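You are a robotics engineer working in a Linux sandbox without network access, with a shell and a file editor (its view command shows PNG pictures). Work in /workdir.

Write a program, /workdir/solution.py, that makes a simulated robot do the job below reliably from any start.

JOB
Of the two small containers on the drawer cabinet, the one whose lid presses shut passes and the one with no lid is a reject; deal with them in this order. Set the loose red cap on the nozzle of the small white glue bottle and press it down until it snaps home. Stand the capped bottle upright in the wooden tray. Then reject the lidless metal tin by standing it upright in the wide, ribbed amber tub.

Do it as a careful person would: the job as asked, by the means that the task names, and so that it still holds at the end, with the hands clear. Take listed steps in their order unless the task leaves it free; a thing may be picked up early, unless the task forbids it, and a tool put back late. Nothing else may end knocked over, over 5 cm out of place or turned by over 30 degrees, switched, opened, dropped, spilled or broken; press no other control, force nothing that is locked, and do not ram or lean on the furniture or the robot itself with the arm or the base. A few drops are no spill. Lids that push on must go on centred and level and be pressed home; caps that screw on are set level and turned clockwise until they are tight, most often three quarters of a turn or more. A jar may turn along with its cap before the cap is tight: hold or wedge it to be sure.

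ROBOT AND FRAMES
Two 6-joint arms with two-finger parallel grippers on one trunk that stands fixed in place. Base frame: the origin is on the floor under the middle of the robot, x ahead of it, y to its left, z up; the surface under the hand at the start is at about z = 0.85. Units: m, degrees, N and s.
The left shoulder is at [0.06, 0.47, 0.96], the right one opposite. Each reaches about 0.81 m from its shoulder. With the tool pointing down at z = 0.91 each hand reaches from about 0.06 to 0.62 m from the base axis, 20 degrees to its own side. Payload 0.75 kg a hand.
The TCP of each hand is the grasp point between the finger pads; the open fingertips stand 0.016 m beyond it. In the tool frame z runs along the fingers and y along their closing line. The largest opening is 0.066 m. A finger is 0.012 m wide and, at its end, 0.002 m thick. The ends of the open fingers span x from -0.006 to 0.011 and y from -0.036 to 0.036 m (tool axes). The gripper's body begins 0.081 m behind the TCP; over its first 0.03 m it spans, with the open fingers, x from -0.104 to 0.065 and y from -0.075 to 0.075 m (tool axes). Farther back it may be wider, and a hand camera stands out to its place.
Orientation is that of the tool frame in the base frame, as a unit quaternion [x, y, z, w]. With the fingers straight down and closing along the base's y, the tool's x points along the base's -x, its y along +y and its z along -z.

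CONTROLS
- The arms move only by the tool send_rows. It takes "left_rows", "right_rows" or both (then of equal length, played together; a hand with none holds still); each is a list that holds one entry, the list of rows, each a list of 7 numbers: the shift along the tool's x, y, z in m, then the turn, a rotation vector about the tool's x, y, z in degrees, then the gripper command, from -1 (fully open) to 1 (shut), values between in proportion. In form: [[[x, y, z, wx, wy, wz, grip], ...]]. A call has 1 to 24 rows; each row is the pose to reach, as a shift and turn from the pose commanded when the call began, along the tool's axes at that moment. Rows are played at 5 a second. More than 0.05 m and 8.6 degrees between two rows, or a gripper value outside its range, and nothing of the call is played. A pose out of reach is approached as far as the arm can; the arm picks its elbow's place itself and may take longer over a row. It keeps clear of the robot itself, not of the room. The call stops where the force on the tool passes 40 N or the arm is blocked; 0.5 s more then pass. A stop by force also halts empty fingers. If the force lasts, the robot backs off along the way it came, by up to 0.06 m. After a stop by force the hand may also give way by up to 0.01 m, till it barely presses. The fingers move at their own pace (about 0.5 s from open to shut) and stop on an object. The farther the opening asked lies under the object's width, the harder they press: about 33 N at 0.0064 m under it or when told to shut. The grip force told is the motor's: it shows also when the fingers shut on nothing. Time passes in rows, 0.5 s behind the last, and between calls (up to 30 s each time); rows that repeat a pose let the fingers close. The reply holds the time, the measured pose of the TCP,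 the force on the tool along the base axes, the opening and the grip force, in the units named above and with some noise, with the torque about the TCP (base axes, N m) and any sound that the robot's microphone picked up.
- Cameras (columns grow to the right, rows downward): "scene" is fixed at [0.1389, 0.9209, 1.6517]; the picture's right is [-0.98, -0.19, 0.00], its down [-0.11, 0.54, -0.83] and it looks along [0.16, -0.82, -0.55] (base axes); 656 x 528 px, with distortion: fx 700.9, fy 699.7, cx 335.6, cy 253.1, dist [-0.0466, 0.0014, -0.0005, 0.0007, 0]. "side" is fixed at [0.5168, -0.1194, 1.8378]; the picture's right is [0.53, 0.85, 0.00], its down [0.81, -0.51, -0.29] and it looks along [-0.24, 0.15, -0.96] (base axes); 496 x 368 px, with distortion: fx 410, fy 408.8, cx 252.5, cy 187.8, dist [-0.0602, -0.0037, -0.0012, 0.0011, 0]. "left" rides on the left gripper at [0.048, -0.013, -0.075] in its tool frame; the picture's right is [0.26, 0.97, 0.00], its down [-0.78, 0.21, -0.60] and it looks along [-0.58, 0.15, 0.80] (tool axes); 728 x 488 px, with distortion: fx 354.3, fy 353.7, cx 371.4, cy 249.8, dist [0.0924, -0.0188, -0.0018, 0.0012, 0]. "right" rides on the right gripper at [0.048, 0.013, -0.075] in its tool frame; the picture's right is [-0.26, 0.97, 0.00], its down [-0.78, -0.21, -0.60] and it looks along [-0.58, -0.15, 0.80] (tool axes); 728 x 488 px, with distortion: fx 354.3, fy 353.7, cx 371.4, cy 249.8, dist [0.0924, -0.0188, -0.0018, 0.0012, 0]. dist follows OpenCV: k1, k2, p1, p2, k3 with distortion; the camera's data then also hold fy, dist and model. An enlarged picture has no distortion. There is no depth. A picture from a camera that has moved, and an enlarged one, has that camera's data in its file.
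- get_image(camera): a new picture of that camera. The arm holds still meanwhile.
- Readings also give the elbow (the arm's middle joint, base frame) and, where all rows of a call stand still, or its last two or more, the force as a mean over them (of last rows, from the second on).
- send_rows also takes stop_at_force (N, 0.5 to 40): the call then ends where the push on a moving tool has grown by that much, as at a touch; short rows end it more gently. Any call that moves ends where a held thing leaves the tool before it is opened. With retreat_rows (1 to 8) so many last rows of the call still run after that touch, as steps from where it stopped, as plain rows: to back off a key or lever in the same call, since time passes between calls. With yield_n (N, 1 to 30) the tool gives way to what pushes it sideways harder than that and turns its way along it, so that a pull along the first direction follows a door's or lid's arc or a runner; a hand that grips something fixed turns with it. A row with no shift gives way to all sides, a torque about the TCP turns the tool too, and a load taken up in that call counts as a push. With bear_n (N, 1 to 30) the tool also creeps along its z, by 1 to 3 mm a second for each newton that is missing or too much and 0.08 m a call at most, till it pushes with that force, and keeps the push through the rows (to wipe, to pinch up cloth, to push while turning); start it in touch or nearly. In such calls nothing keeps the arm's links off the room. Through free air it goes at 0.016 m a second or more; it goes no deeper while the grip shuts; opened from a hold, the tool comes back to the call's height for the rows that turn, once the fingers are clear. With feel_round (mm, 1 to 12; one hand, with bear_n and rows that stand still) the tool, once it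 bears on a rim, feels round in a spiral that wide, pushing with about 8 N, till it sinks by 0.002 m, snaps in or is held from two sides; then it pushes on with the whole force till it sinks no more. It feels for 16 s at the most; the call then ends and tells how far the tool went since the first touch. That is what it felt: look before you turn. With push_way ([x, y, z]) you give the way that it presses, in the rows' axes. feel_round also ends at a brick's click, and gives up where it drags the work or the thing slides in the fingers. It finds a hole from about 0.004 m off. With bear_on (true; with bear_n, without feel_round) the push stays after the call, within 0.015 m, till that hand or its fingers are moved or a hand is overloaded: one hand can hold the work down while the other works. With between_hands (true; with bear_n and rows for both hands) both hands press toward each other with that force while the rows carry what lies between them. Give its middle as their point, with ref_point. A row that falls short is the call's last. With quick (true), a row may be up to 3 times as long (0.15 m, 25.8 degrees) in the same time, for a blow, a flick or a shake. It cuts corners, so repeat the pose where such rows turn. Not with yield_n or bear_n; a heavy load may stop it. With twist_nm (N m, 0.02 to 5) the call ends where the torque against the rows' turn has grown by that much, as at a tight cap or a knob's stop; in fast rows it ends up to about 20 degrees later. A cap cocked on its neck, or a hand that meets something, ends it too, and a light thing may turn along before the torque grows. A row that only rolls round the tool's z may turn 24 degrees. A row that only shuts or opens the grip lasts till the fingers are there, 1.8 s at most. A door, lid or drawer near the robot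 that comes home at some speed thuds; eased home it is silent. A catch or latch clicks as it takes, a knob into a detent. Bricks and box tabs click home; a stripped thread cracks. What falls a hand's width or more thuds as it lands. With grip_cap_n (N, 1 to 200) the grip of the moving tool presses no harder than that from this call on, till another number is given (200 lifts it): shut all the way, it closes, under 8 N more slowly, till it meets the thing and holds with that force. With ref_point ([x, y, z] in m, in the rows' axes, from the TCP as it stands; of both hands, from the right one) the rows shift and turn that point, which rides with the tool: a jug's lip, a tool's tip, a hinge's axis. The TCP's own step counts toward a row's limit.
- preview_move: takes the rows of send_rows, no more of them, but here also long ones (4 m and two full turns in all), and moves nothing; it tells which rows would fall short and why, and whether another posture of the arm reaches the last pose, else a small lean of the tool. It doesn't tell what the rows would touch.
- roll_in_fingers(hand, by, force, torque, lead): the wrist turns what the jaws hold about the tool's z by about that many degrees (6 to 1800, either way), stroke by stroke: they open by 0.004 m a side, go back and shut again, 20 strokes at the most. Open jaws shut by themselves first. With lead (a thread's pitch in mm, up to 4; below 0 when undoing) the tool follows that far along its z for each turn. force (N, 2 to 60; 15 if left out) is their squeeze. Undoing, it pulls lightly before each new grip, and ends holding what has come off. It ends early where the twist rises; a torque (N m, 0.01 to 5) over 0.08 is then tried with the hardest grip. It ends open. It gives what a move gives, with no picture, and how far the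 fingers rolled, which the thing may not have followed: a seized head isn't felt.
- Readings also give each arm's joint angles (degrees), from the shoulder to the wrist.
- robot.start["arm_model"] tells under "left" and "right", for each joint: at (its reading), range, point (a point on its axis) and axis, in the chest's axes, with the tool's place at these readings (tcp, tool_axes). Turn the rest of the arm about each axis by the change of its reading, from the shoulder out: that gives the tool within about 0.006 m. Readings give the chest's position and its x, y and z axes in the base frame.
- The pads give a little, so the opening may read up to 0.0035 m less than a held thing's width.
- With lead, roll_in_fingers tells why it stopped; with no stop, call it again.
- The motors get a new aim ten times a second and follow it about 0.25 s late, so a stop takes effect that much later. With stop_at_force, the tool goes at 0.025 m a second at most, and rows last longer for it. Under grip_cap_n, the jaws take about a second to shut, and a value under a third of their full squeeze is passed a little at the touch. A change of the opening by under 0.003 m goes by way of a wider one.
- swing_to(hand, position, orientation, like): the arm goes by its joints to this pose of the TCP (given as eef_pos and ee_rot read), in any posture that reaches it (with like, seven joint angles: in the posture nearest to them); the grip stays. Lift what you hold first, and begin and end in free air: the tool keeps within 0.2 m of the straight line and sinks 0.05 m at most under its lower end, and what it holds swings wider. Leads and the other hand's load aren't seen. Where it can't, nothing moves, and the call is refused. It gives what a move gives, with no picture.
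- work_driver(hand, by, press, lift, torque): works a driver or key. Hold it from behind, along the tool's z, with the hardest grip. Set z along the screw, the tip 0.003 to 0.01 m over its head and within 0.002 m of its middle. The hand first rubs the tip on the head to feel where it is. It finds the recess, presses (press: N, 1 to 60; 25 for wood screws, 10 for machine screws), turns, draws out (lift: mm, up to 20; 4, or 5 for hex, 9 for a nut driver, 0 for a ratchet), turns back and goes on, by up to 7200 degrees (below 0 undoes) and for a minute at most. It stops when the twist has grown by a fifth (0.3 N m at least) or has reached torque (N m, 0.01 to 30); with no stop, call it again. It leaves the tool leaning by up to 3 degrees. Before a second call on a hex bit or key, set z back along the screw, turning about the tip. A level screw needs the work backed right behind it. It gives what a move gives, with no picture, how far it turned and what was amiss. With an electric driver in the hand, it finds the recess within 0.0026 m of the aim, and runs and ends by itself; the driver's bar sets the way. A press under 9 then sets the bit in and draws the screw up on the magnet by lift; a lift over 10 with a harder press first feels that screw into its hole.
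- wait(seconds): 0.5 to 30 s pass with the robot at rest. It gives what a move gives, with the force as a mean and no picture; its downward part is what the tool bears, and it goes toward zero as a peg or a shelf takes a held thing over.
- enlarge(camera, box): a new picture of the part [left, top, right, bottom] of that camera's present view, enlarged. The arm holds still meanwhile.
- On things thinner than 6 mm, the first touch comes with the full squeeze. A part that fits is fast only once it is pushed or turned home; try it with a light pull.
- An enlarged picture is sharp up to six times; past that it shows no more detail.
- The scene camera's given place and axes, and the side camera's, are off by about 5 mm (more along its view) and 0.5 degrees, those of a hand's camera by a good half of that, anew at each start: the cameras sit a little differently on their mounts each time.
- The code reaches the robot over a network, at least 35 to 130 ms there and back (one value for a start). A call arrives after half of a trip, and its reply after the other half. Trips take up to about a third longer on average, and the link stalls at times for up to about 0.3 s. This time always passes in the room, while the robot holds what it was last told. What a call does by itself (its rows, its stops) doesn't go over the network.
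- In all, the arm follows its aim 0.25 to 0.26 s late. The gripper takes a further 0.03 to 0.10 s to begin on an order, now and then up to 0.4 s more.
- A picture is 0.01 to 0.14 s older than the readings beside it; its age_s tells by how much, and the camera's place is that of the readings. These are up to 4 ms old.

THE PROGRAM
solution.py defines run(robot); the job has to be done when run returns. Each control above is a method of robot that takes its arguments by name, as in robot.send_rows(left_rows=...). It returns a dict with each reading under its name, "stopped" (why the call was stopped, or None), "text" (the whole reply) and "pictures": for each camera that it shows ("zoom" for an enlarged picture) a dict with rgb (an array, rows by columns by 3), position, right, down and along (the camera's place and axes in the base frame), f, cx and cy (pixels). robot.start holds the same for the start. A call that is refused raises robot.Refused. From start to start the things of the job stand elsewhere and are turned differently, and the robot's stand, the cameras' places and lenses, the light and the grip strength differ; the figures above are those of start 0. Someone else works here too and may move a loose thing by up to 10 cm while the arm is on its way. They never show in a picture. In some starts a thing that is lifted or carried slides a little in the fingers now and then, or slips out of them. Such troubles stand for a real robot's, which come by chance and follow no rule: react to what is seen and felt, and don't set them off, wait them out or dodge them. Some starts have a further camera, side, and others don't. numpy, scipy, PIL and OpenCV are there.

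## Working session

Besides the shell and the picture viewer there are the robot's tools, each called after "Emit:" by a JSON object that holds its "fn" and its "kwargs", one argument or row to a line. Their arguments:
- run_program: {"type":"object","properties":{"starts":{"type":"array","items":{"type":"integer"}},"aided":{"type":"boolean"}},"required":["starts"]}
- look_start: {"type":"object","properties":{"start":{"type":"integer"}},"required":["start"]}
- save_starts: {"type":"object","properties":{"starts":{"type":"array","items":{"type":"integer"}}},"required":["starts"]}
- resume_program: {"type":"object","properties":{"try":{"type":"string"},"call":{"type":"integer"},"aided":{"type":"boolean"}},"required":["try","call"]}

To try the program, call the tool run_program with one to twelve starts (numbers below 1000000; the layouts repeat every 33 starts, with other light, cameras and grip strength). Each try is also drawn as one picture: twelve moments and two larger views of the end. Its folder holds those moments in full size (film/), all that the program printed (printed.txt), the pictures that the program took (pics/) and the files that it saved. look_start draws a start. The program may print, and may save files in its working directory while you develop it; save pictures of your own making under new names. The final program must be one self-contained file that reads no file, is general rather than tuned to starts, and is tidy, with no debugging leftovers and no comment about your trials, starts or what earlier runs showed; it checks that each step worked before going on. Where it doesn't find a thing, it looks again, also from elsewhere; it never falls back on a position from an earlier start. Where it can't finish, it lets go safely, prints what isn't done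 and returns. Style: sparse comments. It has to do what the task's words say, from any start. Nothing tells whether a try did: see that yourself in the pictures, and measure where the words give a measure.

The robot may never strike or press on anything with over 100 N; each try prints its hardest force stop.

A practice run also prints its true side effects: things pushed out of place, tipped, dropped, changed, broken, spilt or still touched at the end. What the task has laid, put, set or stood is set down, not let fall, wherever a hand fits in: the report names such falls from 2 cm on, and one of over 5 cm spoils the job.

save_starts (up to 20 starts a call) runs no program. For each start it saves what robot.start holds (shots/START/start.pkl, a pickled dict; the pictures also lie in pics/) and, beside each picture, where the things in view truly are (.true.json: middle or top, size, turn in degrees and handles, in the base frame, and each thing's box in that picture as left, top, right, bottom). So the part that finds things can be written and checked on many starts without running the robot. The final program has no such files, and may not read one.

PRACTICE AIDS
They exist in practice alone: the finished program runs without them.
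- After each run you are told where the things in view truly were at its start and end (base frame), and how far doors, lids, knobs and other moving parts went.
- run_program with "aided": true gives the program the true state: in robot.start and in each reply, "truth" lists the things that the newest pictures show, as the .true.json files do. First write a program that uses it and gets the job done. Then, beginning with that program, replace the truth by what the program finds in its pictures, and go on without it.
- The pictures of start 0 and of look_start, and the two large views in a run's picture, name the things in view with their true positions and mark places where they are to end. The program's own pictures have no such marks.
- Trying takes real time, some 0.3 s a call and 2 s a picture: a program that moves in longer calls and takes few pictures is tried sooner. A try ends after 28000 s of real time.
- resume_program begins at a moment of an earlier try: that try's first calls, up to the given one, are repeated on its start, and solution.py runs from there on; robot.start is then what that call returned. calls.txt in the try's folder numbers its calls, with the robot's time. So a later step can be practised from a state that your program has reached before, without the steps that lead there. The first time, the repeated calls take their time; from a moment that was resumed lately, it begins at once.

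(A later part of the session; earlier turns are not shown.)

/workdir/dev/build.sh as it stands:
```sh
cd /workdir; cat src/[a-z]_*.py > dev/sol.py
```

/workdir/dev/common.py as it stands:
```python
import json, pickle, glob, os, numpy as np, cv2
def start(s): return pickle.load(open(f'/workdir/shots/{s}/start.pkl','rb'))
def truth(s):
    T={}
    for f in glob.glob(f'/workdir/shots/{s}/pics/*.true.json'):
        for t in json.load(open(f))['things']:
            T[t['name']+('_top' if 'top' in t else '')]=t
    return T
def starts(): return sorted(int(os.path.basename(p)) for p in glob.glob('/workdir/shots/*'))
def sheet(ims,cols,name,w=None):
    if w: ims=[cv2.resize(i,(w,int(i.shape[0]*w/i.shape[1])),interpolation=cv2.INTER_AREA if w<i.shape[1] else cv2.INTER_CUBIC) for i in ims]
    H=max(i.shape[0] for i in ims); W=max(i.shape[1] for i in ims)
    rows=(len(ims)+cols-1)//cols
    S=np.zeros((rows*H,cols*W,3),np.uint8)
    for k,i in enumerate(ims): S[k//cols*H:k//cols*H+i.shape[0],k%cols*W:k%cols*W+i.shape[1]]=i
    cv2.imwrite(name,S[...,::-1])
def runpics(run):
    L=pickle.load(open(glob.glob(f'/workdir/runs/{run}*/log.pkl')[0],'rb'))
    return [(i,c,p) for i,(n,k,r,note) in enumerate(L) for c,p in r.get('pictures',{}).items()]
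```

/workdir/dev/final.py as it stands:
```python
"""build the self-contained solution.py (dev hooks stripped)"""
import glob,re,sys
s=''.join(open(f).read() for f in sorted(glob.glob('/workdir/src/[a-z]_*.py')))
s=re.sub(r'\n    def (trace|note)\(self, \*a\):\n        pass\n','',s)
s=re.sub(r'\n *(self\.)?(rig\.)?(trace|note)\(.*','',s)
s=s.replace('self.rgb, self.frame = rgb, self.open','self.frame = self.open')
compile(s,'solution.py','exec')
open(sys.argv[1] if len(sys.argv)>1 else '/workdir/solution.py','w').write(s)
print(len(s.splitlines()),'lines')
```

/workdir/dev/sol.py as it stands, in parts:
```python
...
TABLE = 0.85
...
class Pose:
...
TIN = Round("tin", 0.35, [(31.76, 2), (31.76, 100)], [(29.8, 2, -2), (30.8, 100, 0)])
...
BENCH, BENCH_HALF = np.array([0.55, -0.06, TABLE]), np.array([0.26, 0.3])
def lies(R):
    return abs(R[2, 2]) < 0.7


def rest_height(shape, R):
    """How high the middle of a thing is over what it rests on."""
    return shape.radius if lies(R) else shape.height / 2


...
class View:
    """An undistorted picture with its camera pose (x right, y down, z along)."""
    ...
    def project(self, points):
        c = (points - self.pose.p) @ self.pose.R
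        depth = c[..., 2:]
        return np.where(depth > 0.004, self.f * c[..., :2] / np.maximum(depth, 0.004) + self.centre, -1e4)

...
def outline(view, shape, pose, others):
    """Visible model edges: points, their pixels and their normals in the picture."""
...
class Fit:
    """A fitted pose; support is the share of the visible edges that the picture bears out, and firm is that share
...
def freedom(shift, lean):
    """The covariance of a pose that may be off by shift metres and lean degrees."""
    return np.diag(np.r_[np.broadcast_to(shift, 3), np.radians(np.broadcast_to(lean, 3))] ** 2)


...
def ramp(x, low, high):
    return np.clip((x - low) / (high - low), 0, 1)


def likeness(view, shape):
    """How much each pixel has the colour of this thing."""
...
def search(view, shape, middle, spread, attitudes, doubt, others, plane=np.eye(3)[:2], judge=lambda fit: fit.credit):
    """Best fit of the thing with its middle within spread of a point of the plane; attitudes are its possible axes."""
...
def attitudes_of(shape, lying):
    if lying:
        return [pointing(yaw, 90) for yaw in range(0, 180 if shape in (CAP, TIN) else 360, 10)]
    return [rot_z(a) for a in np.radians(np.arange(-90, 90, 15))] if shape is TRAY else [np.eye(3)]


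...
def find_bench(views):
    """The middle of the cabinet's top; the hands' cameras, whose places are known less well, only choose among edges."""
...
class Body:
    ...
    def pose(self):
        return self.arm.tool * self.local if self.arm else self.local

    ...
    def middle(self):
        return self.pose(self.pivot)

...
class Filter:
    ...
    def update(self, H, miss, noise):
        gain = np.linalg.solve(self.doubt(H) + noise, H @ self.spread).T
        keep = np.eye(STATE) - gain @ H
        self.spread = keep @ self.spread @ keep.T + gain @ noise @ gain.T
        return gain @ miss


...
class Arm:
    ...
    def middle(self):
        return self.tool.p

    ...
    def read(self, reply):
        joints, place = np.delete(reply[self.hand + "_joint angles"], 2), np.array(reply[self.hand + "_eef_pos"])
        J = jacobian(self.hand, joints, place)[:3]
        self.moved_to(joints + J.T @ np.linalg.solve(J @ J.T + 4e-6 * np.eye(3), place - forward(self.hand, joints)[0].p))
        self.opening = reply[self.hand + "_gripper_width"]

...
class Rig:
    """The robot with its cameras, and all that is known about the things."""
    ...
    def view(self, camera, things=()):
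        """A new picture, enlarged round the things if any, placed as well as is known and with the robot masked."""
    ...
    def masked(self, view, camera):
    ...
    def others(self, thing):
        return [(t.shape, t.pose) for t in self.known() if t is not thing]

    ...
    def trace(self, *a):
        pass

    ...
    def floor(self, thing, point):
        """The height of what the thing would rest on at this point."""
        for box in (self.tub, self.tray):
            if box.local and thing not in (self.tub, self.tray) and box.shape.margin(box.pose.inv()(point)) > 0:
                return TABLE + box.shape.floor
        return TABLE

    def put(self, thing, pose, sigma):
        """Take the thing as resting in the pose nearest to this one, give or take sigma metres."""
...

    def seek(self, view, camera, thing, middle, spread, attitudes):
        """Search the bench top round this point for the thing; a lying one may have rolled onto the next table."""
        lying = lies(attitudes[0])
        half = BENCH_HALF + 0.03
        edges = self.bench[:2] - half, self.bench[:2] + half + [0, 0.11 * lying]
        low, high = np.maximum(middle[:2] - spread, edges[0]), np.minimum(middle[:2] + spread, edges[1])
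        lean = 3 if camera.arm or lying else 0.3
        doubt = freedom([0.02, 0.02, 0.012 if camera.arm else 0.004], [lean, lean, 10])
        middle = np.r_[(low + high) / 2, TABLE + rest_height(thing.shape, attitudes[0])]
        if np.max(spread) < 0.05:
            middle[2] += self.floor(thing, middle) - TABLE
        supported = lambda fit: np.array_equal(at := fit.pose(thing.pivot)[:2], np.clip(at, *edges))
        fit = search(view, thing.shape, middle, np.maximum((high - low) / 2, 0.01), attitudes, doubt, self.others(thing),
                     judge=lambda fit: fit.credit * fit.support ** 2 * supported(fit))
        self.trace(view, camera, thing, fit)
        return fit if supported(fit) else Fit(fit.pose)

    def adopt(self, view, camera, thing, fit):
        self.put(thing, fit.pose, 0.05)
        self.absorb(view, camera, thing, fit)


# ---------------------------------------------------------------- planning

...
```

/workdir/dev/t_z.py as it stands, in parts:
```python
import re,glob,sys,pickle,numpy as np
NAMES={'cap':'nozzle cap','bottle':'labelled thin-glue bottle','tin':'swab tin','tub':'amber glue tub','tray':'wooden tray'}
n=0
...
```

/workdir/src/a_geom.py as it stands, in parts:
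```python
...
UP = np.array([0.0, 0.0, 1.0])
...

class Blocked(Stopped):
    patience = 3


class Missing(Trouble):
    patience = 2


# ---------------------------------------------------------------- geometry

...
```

```bash
cd /workdir; cmp solution.py dev/fallback_051.py && echo same; cat dev/mont.py; p=runs/051_start1006/pics; python - <<'E'
import sys,cv2; sys.path.insert(0,'/workdir/dev')
from common import sheet
p='/workdir/runs/051_start1006/pics/'
names='113_scene 114_zoom 115_zoom 121_side 123_zoom 125_zoom 126_zoom 127_zoom 134_left 158_left 219_side 220_zoom 221_zoom 227_left 229_zoom 231_zoom 232_zoom 233_zoom 234_zoom 236_zoom 237_zoom 238_zoom 242_zoom 243_zoom'.split()
ims=[]
for n in names:
    im=cv2.imread(p+n+'.png')[...,::-1].copy(); cv2.putText(im,n,(5,40),0,1.5,(0,255,255),3); ims.append(im)
sheet(ims,6,'/workdir/v/b.png',300)
E
```

```text
same
import sys,cv2,numpy as np
out=sys.argv[1]; ims=[]
for f in sys.argv[2:]:
    im=cv2.imread(f); s=min(420/im.shape[1],330/im.shape[0]); im=cv2.resize(im,None,fx=s,fy=s,interpolation=cv2.INTER_AREA)
    c=np.zeros((330,420,3),np.uint8); c[:im.shape[0],:im.shape[1]]=im; cv2.putText(c,f.split('/')[-1][:-4],(4,16),0,0.55,(0,255,255),2); ims.append(c)
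while len(ims)%3: ims.append(np.zeros_like(ims[0]))
cv2.imwrite(out,np.vstack([np.hstack(ims[i:i+3]) for i in range(0,len(ims),3)]))
```

View /workdir/v/b.png

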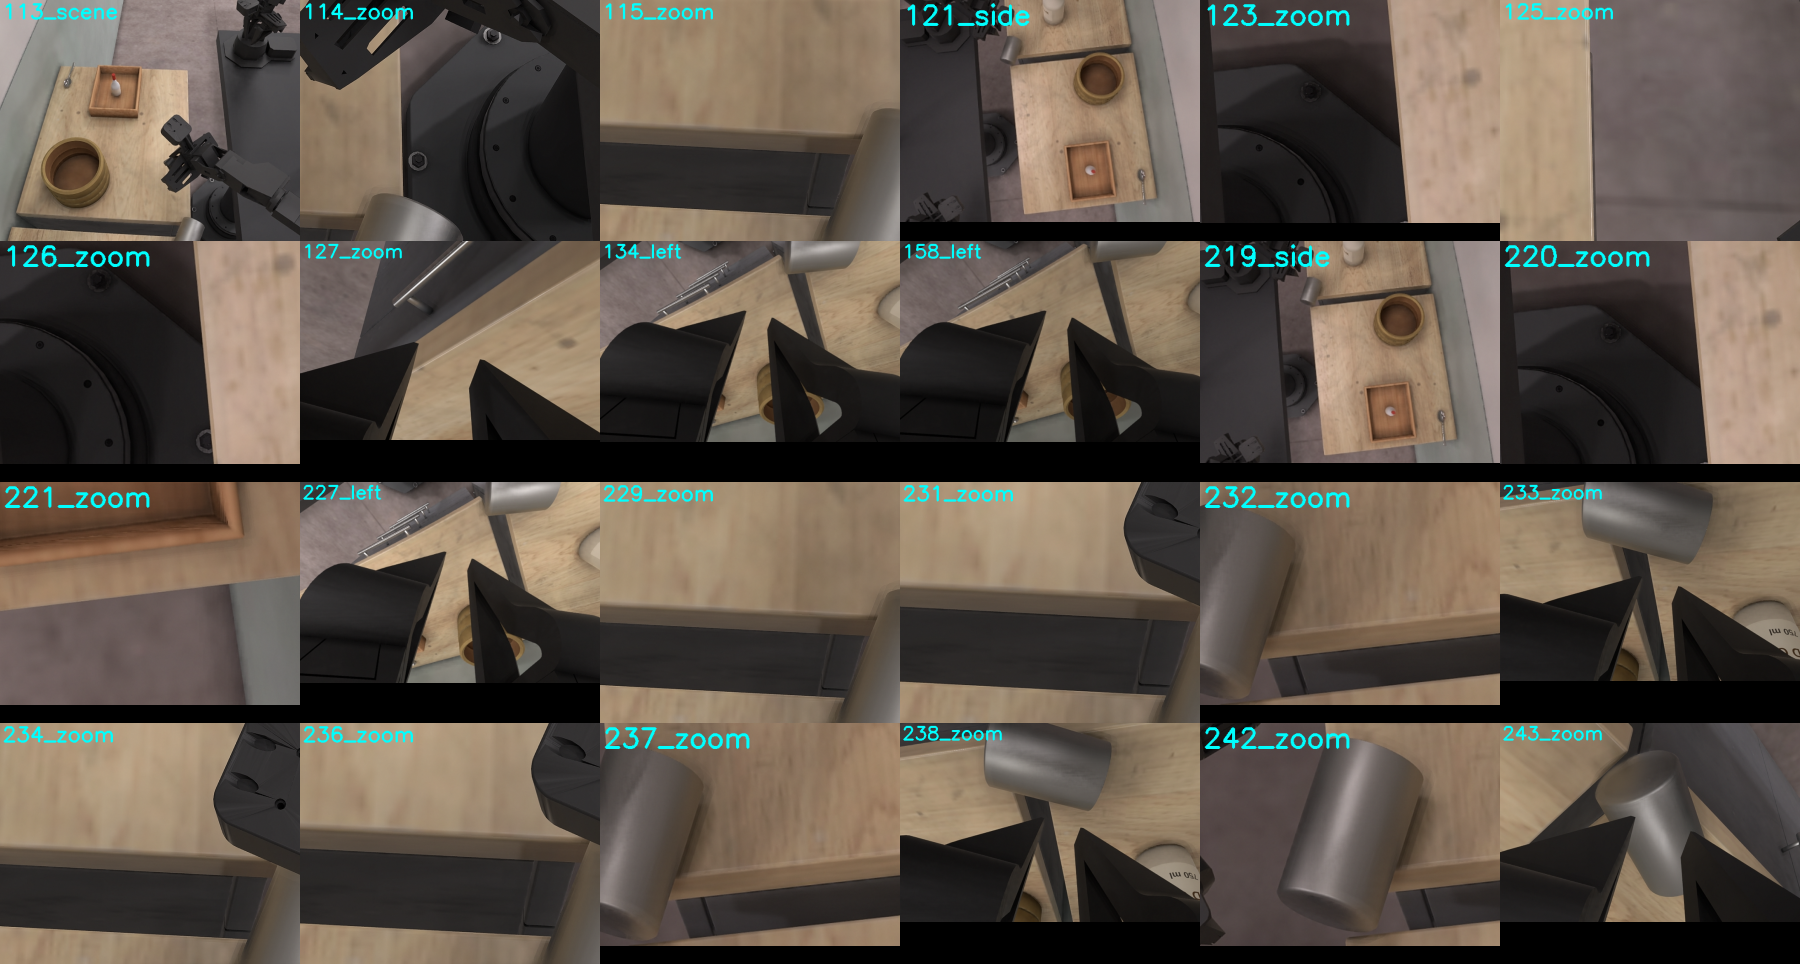

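```bash
cd /workdir; sed -n 1,60p src/d_search.py; sed -n 1,75p src/c_view.py; cat runs/051_start1006/pics/000_side.json; ls runs/051_start1006/pics/121* runs/051_start1006/pics/134*; cat dev/common.py
```

```text
def ramp(x, low, high):
    return np.clip((x - low) / (high - low), 0, 1)


def likeness(view, shape):
    """How much each pixel has the colour of this thing."""
    red, blue, light = np.moveaxis(view.colour - view.wood.astype(np.float32), 2, 0)
    grey = 0.87 * blue - 0.5 * red
    if shape is CAP:
        return ramp(red + 0.8 * blue, 0.12, 0.35) * ramp(red, 0.1, 0.25)
    if shape in (BOTTLE, CAPPED):
        return ramp(grey, 0.05, 0.15) * ramp(light, -0.8, -0.45)
    if shape is TIN:
        return ramp(grey, 0.02, 0.1) * (0.4 + 0.6 * ramp(-light, 0.1, 0.5))
    if shape is TUB:
        return ramp(red - blue, 0.1, 0.22) * (0.3 + 0.7 * np.maximum(ramp(-light, 0.2, 0.5), ramp(-blue - red, 0.03, 0.12)))
    return ramp(red, 0.04, 0.09) * ramp(blue + 1.6 * red, -0.06, 0.02) * ramp(light, -1.0, -0.6)


def colour_scores(view, shape, like, places, R, least=0.6):
    """For each place of the thing: its colour inside the outline less its colour just outside."""
    if shape is TRAY:
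        inner = block(np.linspace(-0.07, 0.07, 4), np.linspace(-0.09, 0.09, 5), (0.02, 0.045))
        rim = np.linspace(-1, 1, 5)
        outer = np.vstack([block(rim * 0.07, (-0.135, 0.135), (0.025,)), block((-0.115, 0.115), rim * 0.09, (0.025,))])
        inner, outer = places[:, None] + inner @ R.T, places[:, None] + outer @ R.T
    else:
        sight = unit(places + R[:, 2] * shape.height / 2 - view.pose.p)
        u = unit(np.cross(R[:, 2], sight))
        v, w = np.cross(sight, u), np.cross(R[:, 2], u)
        spots = lambda a: places[:, None] + a[:, :1] * u[:, None] + a[:, 1:2] * w[:, None] + a[:, 2:] * R[:, 2]
        r, h = shape.radius, shape.height
        ring = np.c_[np.cos(np.arange(12) * np.pi / 6), np.sin(np.arange(12) * np.pi / 6), np.zeros(12)]
        if shape is TIN and R[2, 2] > 0.7:
            inner, outer = spots(np.vstack([0.8 * r * ring, 0.4 * r * ring[::2]]) + h * UP), spots(1.3 * r * ring + h * UP)
        else:
            z = np.linspace(0.42, 0.74, 5) * h if shape in (BOTTLE, CAPPED) else np.linspace(0.12, 0.9, 5) * h
            inner = spots(np.vstack([0.7 * shape.width_at(t) * ring[::2] + t * UP for t in z]))
            gap = 0.15 * r + 0.002 + 1.5 * np.linalg.norm(places.mean(0) - view.pose.p) / view.f
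            ends = (r * np.abs(sight @ R[:, 2]) + gap)[:, None] * v
            outer = np.concatenate([spots(block((-r - gap, r + gap), (0,), z)), (places - ends)[:, None],
                                    (places + h * R[:, 2] + ends)[:, None]], axis=1)
    means = []
    for points, share in ((inner, least), (outer, 0.4)):
        pixels = view.project(points)
        seen = view.sees(pixels)
        means.append((view.sample(like, pixels) * seen).sum(1) / np.maximum(seen.sum(1), share * seen.shape[1]))
    return means[0] - 0.7 * means[1]


def sharpest(view, shape, pose, shifts, step, others):
    """The pose, shifted to where its outline meets the most contrast; the shifts lie step apart."""
    points, _, normals, _ = outline(view, shape, pose, others)
    if len(points) < 12:
        return pose
    pixels = view.project(points[::2] + shifts[:, None])
    across = normals[::2] * max(0.6 * step * view.f / np.linalg.norm(pose.p - view.pose.p), 1.0)
    jump = (view.sample(view.colour, pixels + across) - view.sample(view.colour, pixels - across)) * [2.5, 2.5, 1]


# ---------------------------------------------------------------- pictures

class View:
    """An undistorted picture with its camera pose (x right, y down, z along)."""

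    def __init__(self, picture, wood=None):
        rgb = picture["rgb"]
        self.f, self.centre = picture["f"], np.array([picture["cx"], picture["cy"]])
        self.size = np.array(rgb.shape[1::-1])
        self.open = np.ones(rgb.shape[:2], np.uint8)
        self.raw = np.array([[self.f, 0, self.centre[0]], [0, picture.get("fy", self.f), self.centre[1]], [0, 0, 1]])
        self.dist = np.array(picture.get("dist", np.zeros(5)), float)
        if self.dist.any():
            K = self.raw.copy()
            K[1, 1] = self.f
            maps = cv2.initUndistortRectifyMap(self.raw, self.dist, None, K, tuple(self.size), cv2.CV_32FC1)
            rgb = cv2.remap(rgb, *maps, cv2.INTER_CUBIC, borderMode=cv2.BORDER_REPLICATE)
            self.open = cv2.remap(self.open, *maps, cv2.INTER_NEAREST)
        self.rgb, self.frame = rgb, self.open
        u, _, v = np.linalg.svd(np.c_[picture["right"], picture["down"], picture["along"]])
        self.pose = Pose(picture["position"], u @ v)
        self.plain = cv2.GaussianBlur(rgb.astype(np.float32), (0, 0), 0.7)
        log = np.log(self.plain + 8)
        self.colour = np.dstack([log[..., 0] - log[..., 1], log[..., 2] - log[..., 1], log[..., 1]])
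        self.wood = self.wood_colour() if wood is None else wood

    def wood_colour(self):
        """Median colour of the bench top, against which all other colours are judged."""
        pixels = self.project(block(np.arange(0.3, 0.72, 0.004), np.arange(-0.4, 0.3, 0.004), (TABLE,)))
        c = self.sample(self.colour, pixels[self.sees(pixels)])
        c = c[(c[:, 2] > 4.3) & (c[:, 0] > 0.0) & (c[:, 0] < 0.3) & (c[:, 1] < -0.08) & (c[:, 1] > -0.45)]
        if len(c) < 100:
            return np.array([0.13, -0.21, 4.95])
        counts, a, b = np.histogram2d(c[:, 0], c[:, 1], 37, [(0, 0.37), (-0.45, -0.08)])
        i, j = np.unravel_index(cv2.GaussianBlur(counts, (0, 0), 1.5).argmax(), counts.shape)
        return np.median(c[np.hypot(c[:, 0] - a[i], c[:, 1] - b[j]) < 0.05], axis=0)

    def project(self, points):
        c = (points - self.pose.p) @ self.pose.R
        depth = c[..., 2:]
        return np.where(depth > 0.004, self.f * c[..., :2] / np.maximum(depth, 0.004) + self.centre, -1e4)

    def sample(self, image, pixels):
        flat = pixels.reshape(-1, 2).astype(np.float32)
        flat = np.pad(flat, ((0, -len(flat) % 512 or 512), (0, 0))).reshape(-1, 512, 2)
        out = cv2.remap(image, flat, None, cv2.INTER_LINEAR, borderMode=cv2.BORDER_REPLICATE)
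        return out.reshape(-1, *image.shape[2:])[:pixels.size // 2].reshape(*pixels.shape[:-1], *image.shape[2:])

    def sees(self, pixels):
        inside = ((pixels > 2) & (pixels < self.size - 3)).all(-1)
        at = np.clip(np.rint(pixels).astype(int), 0, self.size - 1)
        return inside & (self.open[at[..., 1], at[..., 0]] > 0)

    def hide(self, corners, margin):
        """Mask the convex body with these corners, grown by margin metres."""
        depth = (corners - self.pose.p) @ self.pose.axis
        front, back = corners[depth > 0.006], corners[depth <= 0.006]
        if not len(front):
            return
        da, db = depth[depth > 0.006][:, None], depth[depth <= 0.006][None]
        cut = front[:, None] + (back[None] - front[:, None]) * ((da - 0.005) / (da - db))[..., None]
        pixels = np.clip(self.project(np.vstack([front, cut.reshape(-1, 3)])), -2e4, 2e4)
        hull = cv2.convexHull(np.rint(pixels).astype(np.int32))
        self.open = cv2.fillConvexPoly(self.open.copy(), hull, 0)
        cv2.polylines(self.open, [hull], True, 0, int(np.clip(2 * margin * self.f / depth.max(), 1, 200)))

    def box_round(self, points):
        """The box in the camera's own picture that holds these points."""
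        c = (points - self.pose.p) @ self.pose.R
        c[:, :2] = np.clip(c[:, :2] / np.maximum(c[:, 2:], 0.01), -1.2, 1.2)
        c[:, 2] = 1
        pixels = cv2.projectPoints(c, np.zeros(3), np.zeros(3), self.raw, self.dist)[0][:, 0]
        low, high = pixels.min(0), pixels.max(0)
{"position": [0.4618, -0.1077, 1.8848], "right": [0.9941, -0.1089, 0.0], "down": [-0.1076, -0.9829, -0.1494], "along": [0.0163, 0.1485, -0.9888], "f": 432.2, "cx": 252.5, "cy": 187.8, "fy": 430.8, "dist": [-0.0602, -0.0037, -0.0012, 0.0011, 0], "model": "radial", "age_s": 0.026}runs/051_start1006/pics/121_side.json
runs/051_start1006/pics/121_side.png
runs/051_start1006/pics/134_left.json
runs/051_start1006/pics/134_left.png
import json, pickle, glob, os, numpy as np, cv2
def start(s): return pickle.load(open(f'/workdir/shots/{s}/start.pkl','rb'))
def truth(s):
    T={}
    for f in glob.glob(f'/workdir/shots/{s}/pics/*.true.json'):
        for t in json.load(open(f))['things']:
            T[t['name']+('_top' if 'top' in t else '')]=t
    return T
def starts(): return sorted(int(os.path.basename(p)) for p in glob.glob('/workdir/shots/*'))
def sheet(ims,cols,name,w=None):
    if w: ims=[cv2.resize(i,(w,int(i.shape[0]*w/i.shape[1])),interpolation=cv2.INTER_AREA if w<i.shape[1] else cv2.INTER_CUBIC) for i in ims]
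    H=max(i.shape[0] for i in ims); W=max(i.shape[1] for i in ims)
    rows=(len(ims)+cols-1)//cols
    S=np.zeros((rows*H,cols*W,3),np.uint8)
    for k,i in enumerate(ims): S[k//cols*H:k//cols*H+i.shape[0],k%cols*W:k%cols*W+i.shape[1]]=i
    cv2.imwrite(name,S[...,::-1])
def runpics(run):
    L=pickle.load(open(glob.glob(f'/workdir/runs/{run}*/log.pkl')[0],'rb'))
    return [(i,c,p) for i,(n,k,r,note) in enumerate(L) for c,p in r.get('pictures',{}).items()]
```

Emit:
{"fn": "save_starts", "kwargs": {
  "starts": [1006]
}}

```text
shots/1006: start.pkl, pics/000_scene.true.json, pics/000_right.true.json, pics/000_left.true.json, pics/000_side.true.json
```

```bash
cd /workdir; mkdir -p shots_x; mv shots/1006 shots_x/; sh dev/build.sh; cat > dev/t_miss.py <<'E'
import sys,json,pickle,cv2,numpy as np,time; sys.path.insert(0,'/workdir/dev')
import sol; from sol import *
np.set_printoptions(precision=3,suppress=True,linewidth=200)
class R: start=pickle.load(open('/workdir/shots_x/1006/start.pkl','rb'))
rig=Rig(R); views={c:View(R.start['pictures'][n]) for n,c in rig.cameras.items()}
for c,v in views.items(): rig.masked(v,c)
rig.bench=find_bench(views); print('bench',rig.bench,'front',rig.bench[0]-.26,'left',rig.bench[1]+.3)
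def load(n):
    p='/workdir/runs/051_start1006/pics/'+n; d=json.load(open(p+'.json')); d['rgb']=cv2.imread(p+'.png')[...,::-1].copy(); return d
cam=rig.cameras['side']; view=View(load('121_side'),cam.lens.wood)
fits=[]; ref=sol.refine
def r(*a,**k): f=ref(*a,**k); fits.append(f); return f
sol.refine=r
for area in [(np.array([.4,.17,.9]),.13),(rig.bench,BENCH_HALF+.12),(np.array([.33,.3,.9]),.06)]:
    fits.clear(); t=time.time(); f=rig.seek(view,cam,rig.tin,*area,attitudes_of(TIN,True)); print('best',f.pose(rig.tin.pivot),f.pose.axis,f.support,f.firm,f.colour,f.credit,time.time()-t)
    for f in sorted(fits,key=lambda f:-f.firm)[:5]: print('   ',f.pose(rig.tin.pivot),f.pose.axis,np.array([f.support,f.firm,f.colour,f.credit]))
fits.clear(); f=search(view,TIN,np.array([.33,.31,.882]),.07,attitudes_of(TIN,True),freedom([.02,.02,.004],[3,3,10]),[]); print('free',f.pose(rig.tin.pivot),f.pose.axis,f.support,f.firm,f.colour,f.credit)
im=view.rgb.copy()
for u,v in outline(view,TIN,f.pose,[])[1]: im[int(round(v)),int(round(u))]=(0,255,0)
e=view.project(rig.bench+np.array([[-.26,-.3,0],[.26,-.3,0],[.26,.3,0],[-.26,.3,0]])); cv2.polylines(im,[e.round().astype(np.int32)],True,(0,0,255))
cv2.imwrite('/workdir/v/c.png',cv2.resize(np.hstack([im[...,::-1],cv2.cvtColor((likeness(view,TIN)*255).astype(np.uint8),8)]),None,fx=1.6,fy=1.6))
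E
python dev/t_miss.py
```

```text
bench [ 0.58  -0.033  0.85 ] front 0.3200000000000002 left 0.2670000000000001
best [0.297 0.03  0.882] [0.001 0.999 0.048] 0.5694750378440709 0.46608714967853543 0.5114513238271078 0.485431269986404 1.6826696395874023
    [0.297 0.03  0.882] [0.001 0.999 0.048] [0.569 0.466 0.511 0.485]
    [0.297 0.03  0.882] [0.002 0.999 0.054] [0.569 0.455 0.511 0.485]
    [0.297 0.03  0.882] [0.001 0.999 0.05 ] [0.56  0.44  0.511 0.478]
    [0.575 0.222 0.883] [ 1.     0.018 -0.019] [ 0.546  0.434 -0.292  0.   ]
    [0.297 0.03  0.882] [0.001 0.999 0.049] [0.553 0.419 0.511 0.472]
best [ 0.616 -0.355  0.881] [0.994 0.023 0.106] 0.8808187498669886 0.6261899575395337 0.655555193424225 0.8039021829771953 1.86399507522583
    [ 0.616 -0.355  0.881] [0.994 0.023 0.106] [0.881 0.626 0.656 0.804]
    [ 0.616 -0.355  0.881] [0.994 0.023 0.106] [0.878 0.618 0.656 0.801]
    [ 0.616 -0.355  0.881] [0.994 0.024 0.106] [0.875 0.611 0.656 0.792]
    [ 0.616 -0.355  0.881] [0.994 0.024 0.106] [0.875 0.611 0.656 0.792]
    [ 0.616 -0.355  0.881] [0.994 0.024 0.106] [0.875 0.611 0.656 0.792]
best [0.337 0.319 0.882] [0.381 0.925 0.014] 0.8661556265856194 0.7511569729239093 0.3546887874603271 0.5120261482426554 1.3727436065673828
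    [0.337 0.319 0.882] [0.381 0.924 0.014] [0.866 0.751 0.354 0.512]
    [0.337 0.319 0.882] [0.381 0.925 0.014] [0.866 0.751 0.355 0.512]
    [0.337 0.319 0.882] [0.381 0.925 0.014] [0.866 0.751 0.355 0.512]
    [0.337 0.319 0.882] [0.381 0.924 0.014] [0.866 0.751 0.355 0.512]
    [0.345 0.316 0.879] [0.387 0.922 0.003] [0.624 0.562 0.128 0.134]
free [0.272 0.407 0.884] [-0.996  0.087 -0.038] 0.5399557421355909 0.42137269333050437 0.35749495029449474 0.3217190853266502
```

View /workdir/v/c.png

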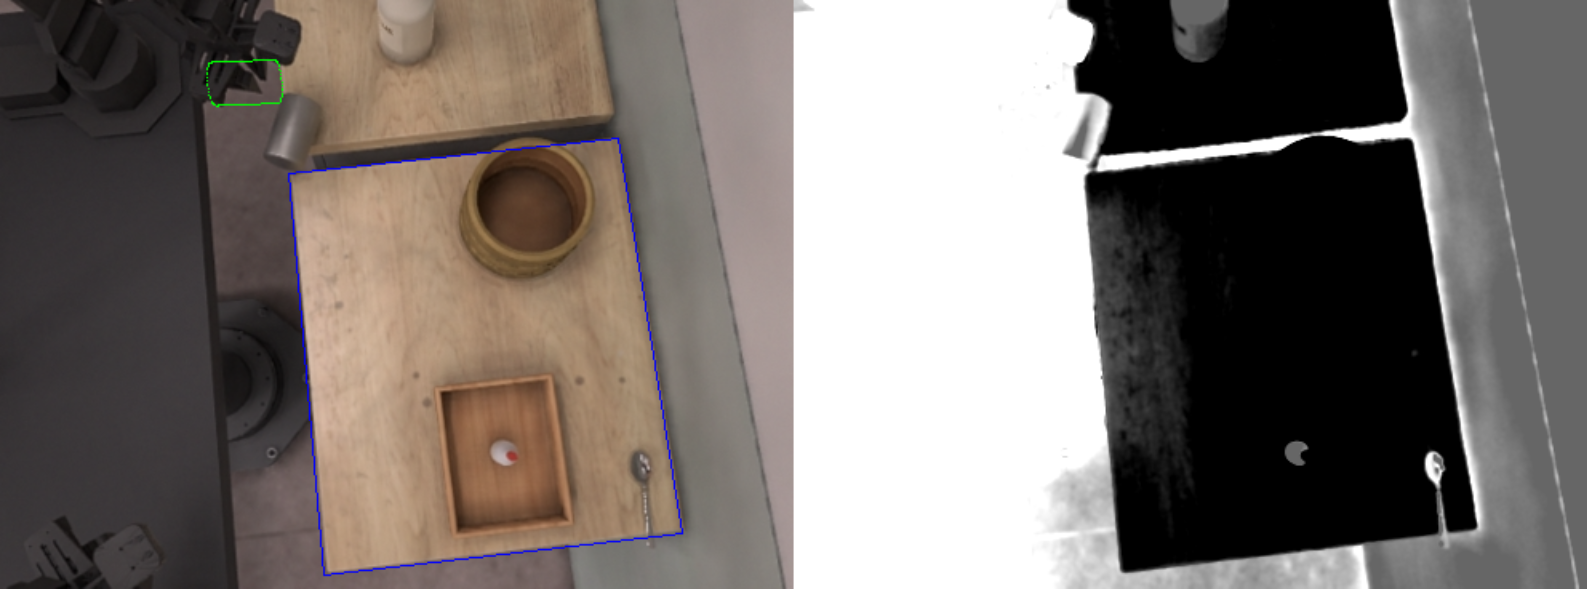

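```bash
cd /workdir; cat > dev/t_be.py <<'E'
import sys,numpy as np; sys.path.insert(0,'/workdir/dev')
from sol import *; from common import *
np.set_printoptions(precision=3,suppress=True,linewidth=200)
E=[];M=[]
for s in starts():
    class R: start=start(s)
    T=truth(s)
    if 'lid' not in T and 'wood-glue bottle' not in T: continue
    ref=np.array((T.get('lid') or T['wood-glue bottle'])['centre'][:2])+[.05,-.5]
    for drop in (0,1):
        rig=Rig(R); views={c:View(R.start['pictures'][n]) for n,c in rig.cameras.items() if not(drop and n=='side')}
        for c,v in views.items(): rig.masked(v,c)
        E.append([s,drop,*(find_bench(views)[:2]-ref)])
    M.append([(BENCH_HALF-np.abs(np.array(T[n]['centre'][:2])-ref)).min() if n in T else 1 for n in ('swab tin','nozzle cap','labelled thin-glue bottle')])
E=np.array(E); print(len(E),np.percentile(E[:,2:],[0,1,5,50,95,99,100],axis=0).T); print(E[np.abs(E[:,2:]).max(1)>.014]); print(np.min(M,0))
E
time timeout 500 python dev/t_be.py
```

```text
186 [[-0.031 -0.021 -0.007  0.002  0.012  0.017  0.017]
 [-0.023 -0.016 -0.013  0.     0.011  0.018  0.028]]
[[  6.      0.      0.     -0.015]
 [  6.      1.      0.      0.018]
 [  7.      1.      0.005   0.014]
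 [ 11.      1.      0.014  -0.005]
 [ 20.      1.      0.017  -0.001]
 [ 28.      1.      0.014   0.028]
 [ 73.      1.      0.005  -0.016]
 [ 76.      1.      0.009  -0.023]
 [ 78.      1.      0.014   0.011]
 [ 81.      1.      0.014   0.011]
 [ 82.      0.      0.     -0.015]
 [ 82.      1.      0.     -0.015]
 [ 86.      1.     -0.004  -0.016]
 [101.      0.     -0.016  -0.007]
 [101.      1.     -0.019   0.011]
 [103.      1.      0.008   0.016]
 [110.      1.      0.014   0.004]
 [112.      1.      0.017   0.002]
 [113.      1.      0.      0.021]
 [115.      1.      0.     -0.015]
 [120.      1.      0.014   0.001]
 [132.      1.      0.017  -0.006]
 [138.      1.     -0.003  -0.015]
 [140.      0.     -0.031   0.005]
 [140.      1.     -0.031  -0.004]]
[0.032 0.024 0.036]
real	1m23.028s
user	1m29.581s
sys	0m1.871s
```

```bash
cd /workdir; cat > dev/mk_lying.py <<'E'
"""whole pictures taken while a fallen tin lay on the bench"""
import sys,re,glob,pickle,cv2,numpy as np,json; sys.path.insert(0,'/workdir/dev')
from sol import *
out=[]
for f in sorted(glob.glob('/workdir/runs/*/log.txt')):
    d=f[:-8]; t=open(f).read()
    if int(d.split('/')[-1][:3])<25 or 'inspect tin' not in t and 'not to be found' not in t: continue
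    try: L=pickle.load(open(d+'/log.pkl','rb'))
    except Exception: continue
    class R: start=L[0][2]
    rig=Rig(R); views={c:View(R.start['pictures'][n]) for n,c in rig.cameras.items()}
    for c,v in views.items(): rig.masked(v,c)
    bench=find_bench(views); seen=set(); last=R.start; T={}
    for i,(n,k,o,_) in enumerate(L):
        now={x['name']:x for x in o.get('truth',[]) if 'centre' in x}; T.update(now)
        if not o.get('pictures'): last=o
        if n=='get_image' and k['camera'] in('scene','side') and 'swab tin' in now:
            c=np.array(now['swab tin']['centre']); key=(k['camera'],*np.round(c[:2]/.03))
            if .875<c[2]<.897 and key not in seen:
                seen.add(key); out.append(dict(run=d.split('/')[-1],i=i,cam=k['camera'],start=R.start,bench=bench,pic=o['pictures'][k['camera']],last=last,T=dict(T),c=c))
                print(out[-1]['run'],i,k['camera'],c,end=' | ')
pickle.dump(out,open('/tmp/lying.pkl','wb')); print(len(out))
E
time timeout 400 python dev/mk_lying.py
```

```text
025_start12 38 scene [ 0.362 -0.001  0.882] | 025_start12 41 side [ 0.362 -0.001  0.882] | 025_start2 25 scene [0.337 0.175 0.882] | 025_start9 25 scene [ 0.301 -0.025  0.882] | 026_start9 43 scene [ 0.317 -0.142  0.882] | 039_start171 108 scene [0.411 0.33  0.881] | 044_start57 77 scene [0.377 0.059 0.882] | 044_start57 80 side [0.377 0.059 0.882] | 045_start57 52 scene [0.417 0.117 0.882] | 047_start216 83 scene [0.464 0.091 0.882] | 047_start216 170 scene [0.49  0.164 0.881] | 050_start232 42 scene [0.318 0.277 0.882] | 12
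real	0m15.814s
user	0m16.479s
sys	0m0.762s
```

```bash
cd /workdir; cat > dev/t_ly.py <<'E'
import sys,json,pickle,cv2,numpy as np,time; sys.path.insert(0,'/workdir/dev')
import sol; from sol import *
np.set_printoptions(precision=3,suppress=True,linewidth=200)
C=pickle.load(open('/tmp/lying.pkl','rb'))
st=pickle.load(open('/workdir/shots_x/1006/start.pkl','rb'))
for n,cam in (('121_side','side'),('219_side','side'),('152_scene','scene')):
    p='/workdir/runs/051_start1006/pics/'+n; d=json.load(open(p+'.json')); d['rgb']=cv2.imread(p+'.png')[...,::-1].copy()
    C.append(dict(run='1006',i=n,cam=cam,start=st,bench=np.array([.58,-.033,.85]),pic=d,last=None,T={'wax tub':0,'amber glue tub':{'centre':[.668,.154]},'wooden tray':{'centre':[.592,-.19]}},c=np.array([.337,.319,.882])))
def seek(self, view, camera, thing, middle, spread, attitudes, inset, side):
    half = BENCH_HALF + 0.03
    edges = self.bench[:2] - half, self.bench[:2] + half + [0, 0.11]
    low, high = np.maximum(middle[:2] - spread, edges[0]+inset), np.minimum(middle[:2] + spread, edges[1]-inset)
    doubt = freedom([0.02, 0.02, 0.004], [3, 3, 10])
    n=np.ceil((high-low)/side).astype(int); h=(high-low)/n/2
    supported = lambda fit: np.array_equal(at := fit.pose(thing.pivot)[:2], np.clip(at, *edges))
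    judge=lambda fit: fit.credit * fit.support ** 2 * supported(fit)
    if inset: judge=lambda fit: fit.credit * fit.support ** 2 * supported(fit)*ramp(min((fit.pose(thing.pivot)[:2]-edges[0]).min(),(edges[1]-fit.pose(thing.pivot)[:2]).min()),-.01,.03)
    return max((search(view, thing.shape, np.r_[low+h*(2*np.array(k)+1),.882], h, attitudes, doubt, self.others(thing),judge=judge) for k in np.ndindex(*n)),key=judge)
for c in C:
    class R: start=c['start']
    rig=Rig(R); rig.bench=c['bench']; cam=rig.cameras[c['cam']]; pic=c['pic']
    if 'jpg' in pic: pic['rgb']=cv2.imdecode(pic['jpg'],1)
    view=View(pic,cam.lens.wood)
    for t,n in ((rig.tub,'amber glue tub'),(rig.tray,'wooden tray')):
        if n in c['T']: rig.put(t,Pose(np.r_[c['T'][n]['centre'][:2],TABLE]),.003)
    if c['last']:
        for a in rig.arms.values(): a.read(c['last'])
        rig.masked(view,cam)
    s=f"{c['run']} {c['cam']}"
    for inset,side in ((0,9),(.03,9),(.03,.3)):
        t=time.time(); f=seek(rig,view,cam,rig.tin,rig.bench,BENCH_HALF+.12,attitudes_of(TIN,True),inset,side)
        e=np.linalg.norm(f.pose(rig.tin.pivot)-c['c']); s+=f" | {'OK ' if e<.025 else f.pose(rig.tin.pivot)[:2]-rig.bench[:2]} {f.support:.2f}/{f.firm:.2f} cr{f.credit:.2f} {time.time()-t:.0f}s"
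    print(s,flush=True)
E
timeout 560 python dev/t_ly.py
```

```text
025_start12 scene | OK  0.99/0.85 cr0.99 2s | OK  0.98/0.85 cr0.98 2s | OK  0.98/0.85 cr0.98 10s
025_start12 side | OK  0.79/0.69 cr0.64 3s | OK  0.80/0.70 cr0.65 3s | OK  0.80/0.70 cr0.65 10s
025_start2 scene | OK  0.91/0.75 cr0.62 2s | OK  0.91/0.75 cr0.62 2s | OK  0.91/0.75 cr0.62 9s
025_start9 scene | OK  1.00/0.86 cr1.00 2s | OK  1.00/0.86 cr1.00 2s | OK  1.00/0.86 cr1.00 9s
026_start9 scene | OK  1.00/0.87 cr1.00 2s | OK  1.00/0.87 cr1.00 1s | OK  1.00/0.87 cr1.00 12s
039_start171 scene | OK  0.99/0.84 cr0.94 2s | OK  0.99/0.84 cr0.94 2s | OK  0.99/0.84 cr0.94 9s
044_start57 scene | [0.029 0.355] 0.82/0.43 cr0.66 2s | OK  0.80/0.51 cr0.58 2s | OK  0.80/0.51 cr0.58 10s
044_start57 side | OK  0.93/0.86 cr0.86 1s | OK  0.93/0.86 cr0.86 1s | OK  0.93/0.86 cr0.86 9s
045_start57 scene | [0.034 0.356] 0.82/0.42 cr0.65 2s | [0.    0.355] 0.75/0.39 cr0.62 2s | [0.066 0.346] 0.81/0.40 cr0.66 10s
047_start216 scene | OK  0.93/0.77 cr0.80 1s | OK  0.93/0.77 cr0.80 1s | OK  0.93/0.77 cr0.80 8s
047_start216 scene | [0.066 0.355] 0.77/0.34 cr0.38 2s | [0.07  0.355] 0.80/0.39 cr0.45 2s | OK  0.96/0.89 cr0.68 9s
050_start232 scene | OK  0.84/0.68 cr0.60 2s | OK  0.84/0.65 cr0.61 2s | OK  0.84/0.68 cr0.60 9s
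1006 side | [ 0.036 -0.322] 0.88/0.62 cr0.80 1s | OK  0.87/0.75 cr0.51 2s | OK  0.87/0.75 cr0.51 19s
1006 side | [ 0.036 -0.322] 0.88/0.62 cr0.79 2s | OK  0.86/0.75 cr0.52 3s | OK  0.86/0.75 cr0.52 15s
1006 scene | [-0.164  0.347] 0.79/0.31 cr0.46 3s | [-0.164  0.347] 0.79/0.31 cr0.46 3s | [-0.172  0.347] 0.78/0.29 cr0.42 13s
```

```bash
cd /workdir; cp -r src src_051; python - <<'E'
def sub(p,a,b):
    s=open(p).read(); assert s.count(a)==1,(p,a); open(p,'w').write(s.replace(a,b))
p='src/g_rig.py'; s=open(p).read()
a=s.index('    def seek('); b=s.index('    def adopt(')
s=s[:a]+'''    def seek(self, view, camera, thing, middle, spread, attitudes):
        """Search the bench top round this point for the thing. A lying one may have rolled onto the next table,
        and is sought patch by patch, since the strips along the tables' edges look much like it."""
        lying, wide = lies(attitudes[0]), np.max(spread) >= 0.05
        half, inset = BENCH_HALF + 0.03, 0.03 * (lying and wide)
        edges = np.array([self.bench[:2] - half, self.bench[:2] + half + [0, 0.11 * lying]])
        low, high = np.maximum(middle[:2] - spread, edges[0] + inset), np.minimum(middle[:2] + spread, edges[1] - inset)
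        patches = np.maximum((high - low) // 0.3 + 1, 1).astype(int) if lying and not camera.arm else (1, 1)
        size, lean, fits = (high - low) / patches, 3 if camera.arm or lying else 0.3, []
        doubt = freedom([0.02, 0.02, 0.012 if camera.arm else 0.004], [lean, lean, 10])
        within = lambda fit: ((fit.pose(thing.pivot)[:2] - edges) * [[1], [-1]]).min()
        trust = lambda fit: (within(fit) >= 0) * (fit.firm * ramp(within(fit), -0.01, 0.03) if lying and wide else 1)
        judge = lambda fit: fit.credit * fit.support ** 2 * trust(fit)
        for patch in np.ndindex(*patches):
            middle = np.r_[low + size * np.add(patch, 0.5), rest_height(thing.shape, attitudes[0])]
            middle[2] += TABLE if wide else self.floor(thing, middle + TABLE * UP)
            fits.append(search(view, thing.shape, middle, np.maximum(size / 2, 0.01), attitudes, doubt, self.others(thing),
                               judge=judge))
        fit = max(fits, key=judge)
        self.trace(view, camera, thing, fit)
        return fit if within(fit) >= 0 else Fit(fit.pose)

'''+s[b:]
open(p,'w').write(s)
sub('src/a_geom.py','''class Blocked(Stopped):
    patience = 3


class Missing(Trouble):
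    patience = 2
''','''class Blocked(Stopped):
    """The arm has met something."""
    patience = 3


class Missing(Trouble):
    """A search from all sides has shown nothing."""
    patience = 3
''')
s=open('dev/t_ly.py').read()
s=s.replace("((0,9),(.03,9),(.03,.3))","((0,0),)").replace("seek(rig,view,cam,rig.tin,rig.bench,BENCH_HALF+.12,attitudes_of(TIN,True),inset,side)","rig.seek(view,cam,rig.tin,rig.bench,BENCH_HALF+.12,attitudes_of(TIN,True))")
open('dev/t_ly2.py','w').write(s)
E
sh dev/build.sh; timeout 400 python dev/t_ly2.py
cat > dev/t_same.py <<'E'
import sys,numpy as np; sys.path.insert(0,'/workdir/dev')
import sol,fallback_051 as old; from common import *
worst=0
for s in (0,7,12,20):
    res=[]
    for M in (sol,old):
        class R: start=start(s)
        rig=M.Rig(R); views={c:M.View(R.start['pictures'][n]) for n,c in rig.cameras.items()}
        for c,v in views.items(): rig.masked(v,c)
        rig.bench=M.find_bench(views); cam=rig.cameras['scene']; out=[]
        for t in rig.things:
            f=rig.seek(views[cam],cam,t,rig.bench,M.BENCH_HALF+.01,M.attitudes_of(t.shape,False)); rig.put(t,f.pose,.01); out.append(f.pose.p)
            for ly in (False,True)[:1+(t not in(rig.tub,rig.tray))]: out.append(rig.seek(views[cam],cam,t,t.middle,.025,M.attitudes_of(t.shape,ly)).pose.p)
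        res.append(np.array(out))
    print(s,np.abs(res[0]-res[1]).max())
E
timeout 170 python dev/t_same.py
```

```text
025_start12 scene | OK  0.99/0.85 cr0.99 9s
025_start12 side | OK  0.80/0.70 cr0.65 12s
025_start2 scene | OK  0.91/0.75 cr0.62 12s
025_start9 scene | OK  1.00/0.86 cr1.00 14s
026_start9 scene | OK  1.00/0.87 cr1.00 14s
039_start171 scene | OK  0.99/0.84 cr0.94 15s
044_start57 scene | OK  0.80/0.51 cr0.58 17s
044_start57 side | OK  0.93/0.86 cr0.86 16s
045_start57 scene | OK  0.83/0.53 cr0.60 19s
047_start216 scene | OK  0.93/0.77 cr0.80 9s
047_start216 scene | OK  0.96/0.89 cr0.68 15s
050_start232 scene | OK  0.84/0.68 cr0.60 16s
1006 side | OK  0.87/0.75 cr0.51 17s
1006 side | OK  0.86/0.75 cr0.52 18s
1006 scene | [-0.175  0.347] 0.76/0.30 cr0.42 15s
0 0.0
7 2.220446049250313e-16
12 3.3306690738754696e-16
20 2.031361190368841e-15
```

```bash
cd /workdir; python dev/final.py; grep -c "note\|trace\|truth\|open(\|pickle" solution.py; awk '{print length}' solution.py | sort -n | tail -1; diff dev/fallback_051.py solution.py | grep -c '^[<>]'
```

```text
1976 lines
0
130
35
```

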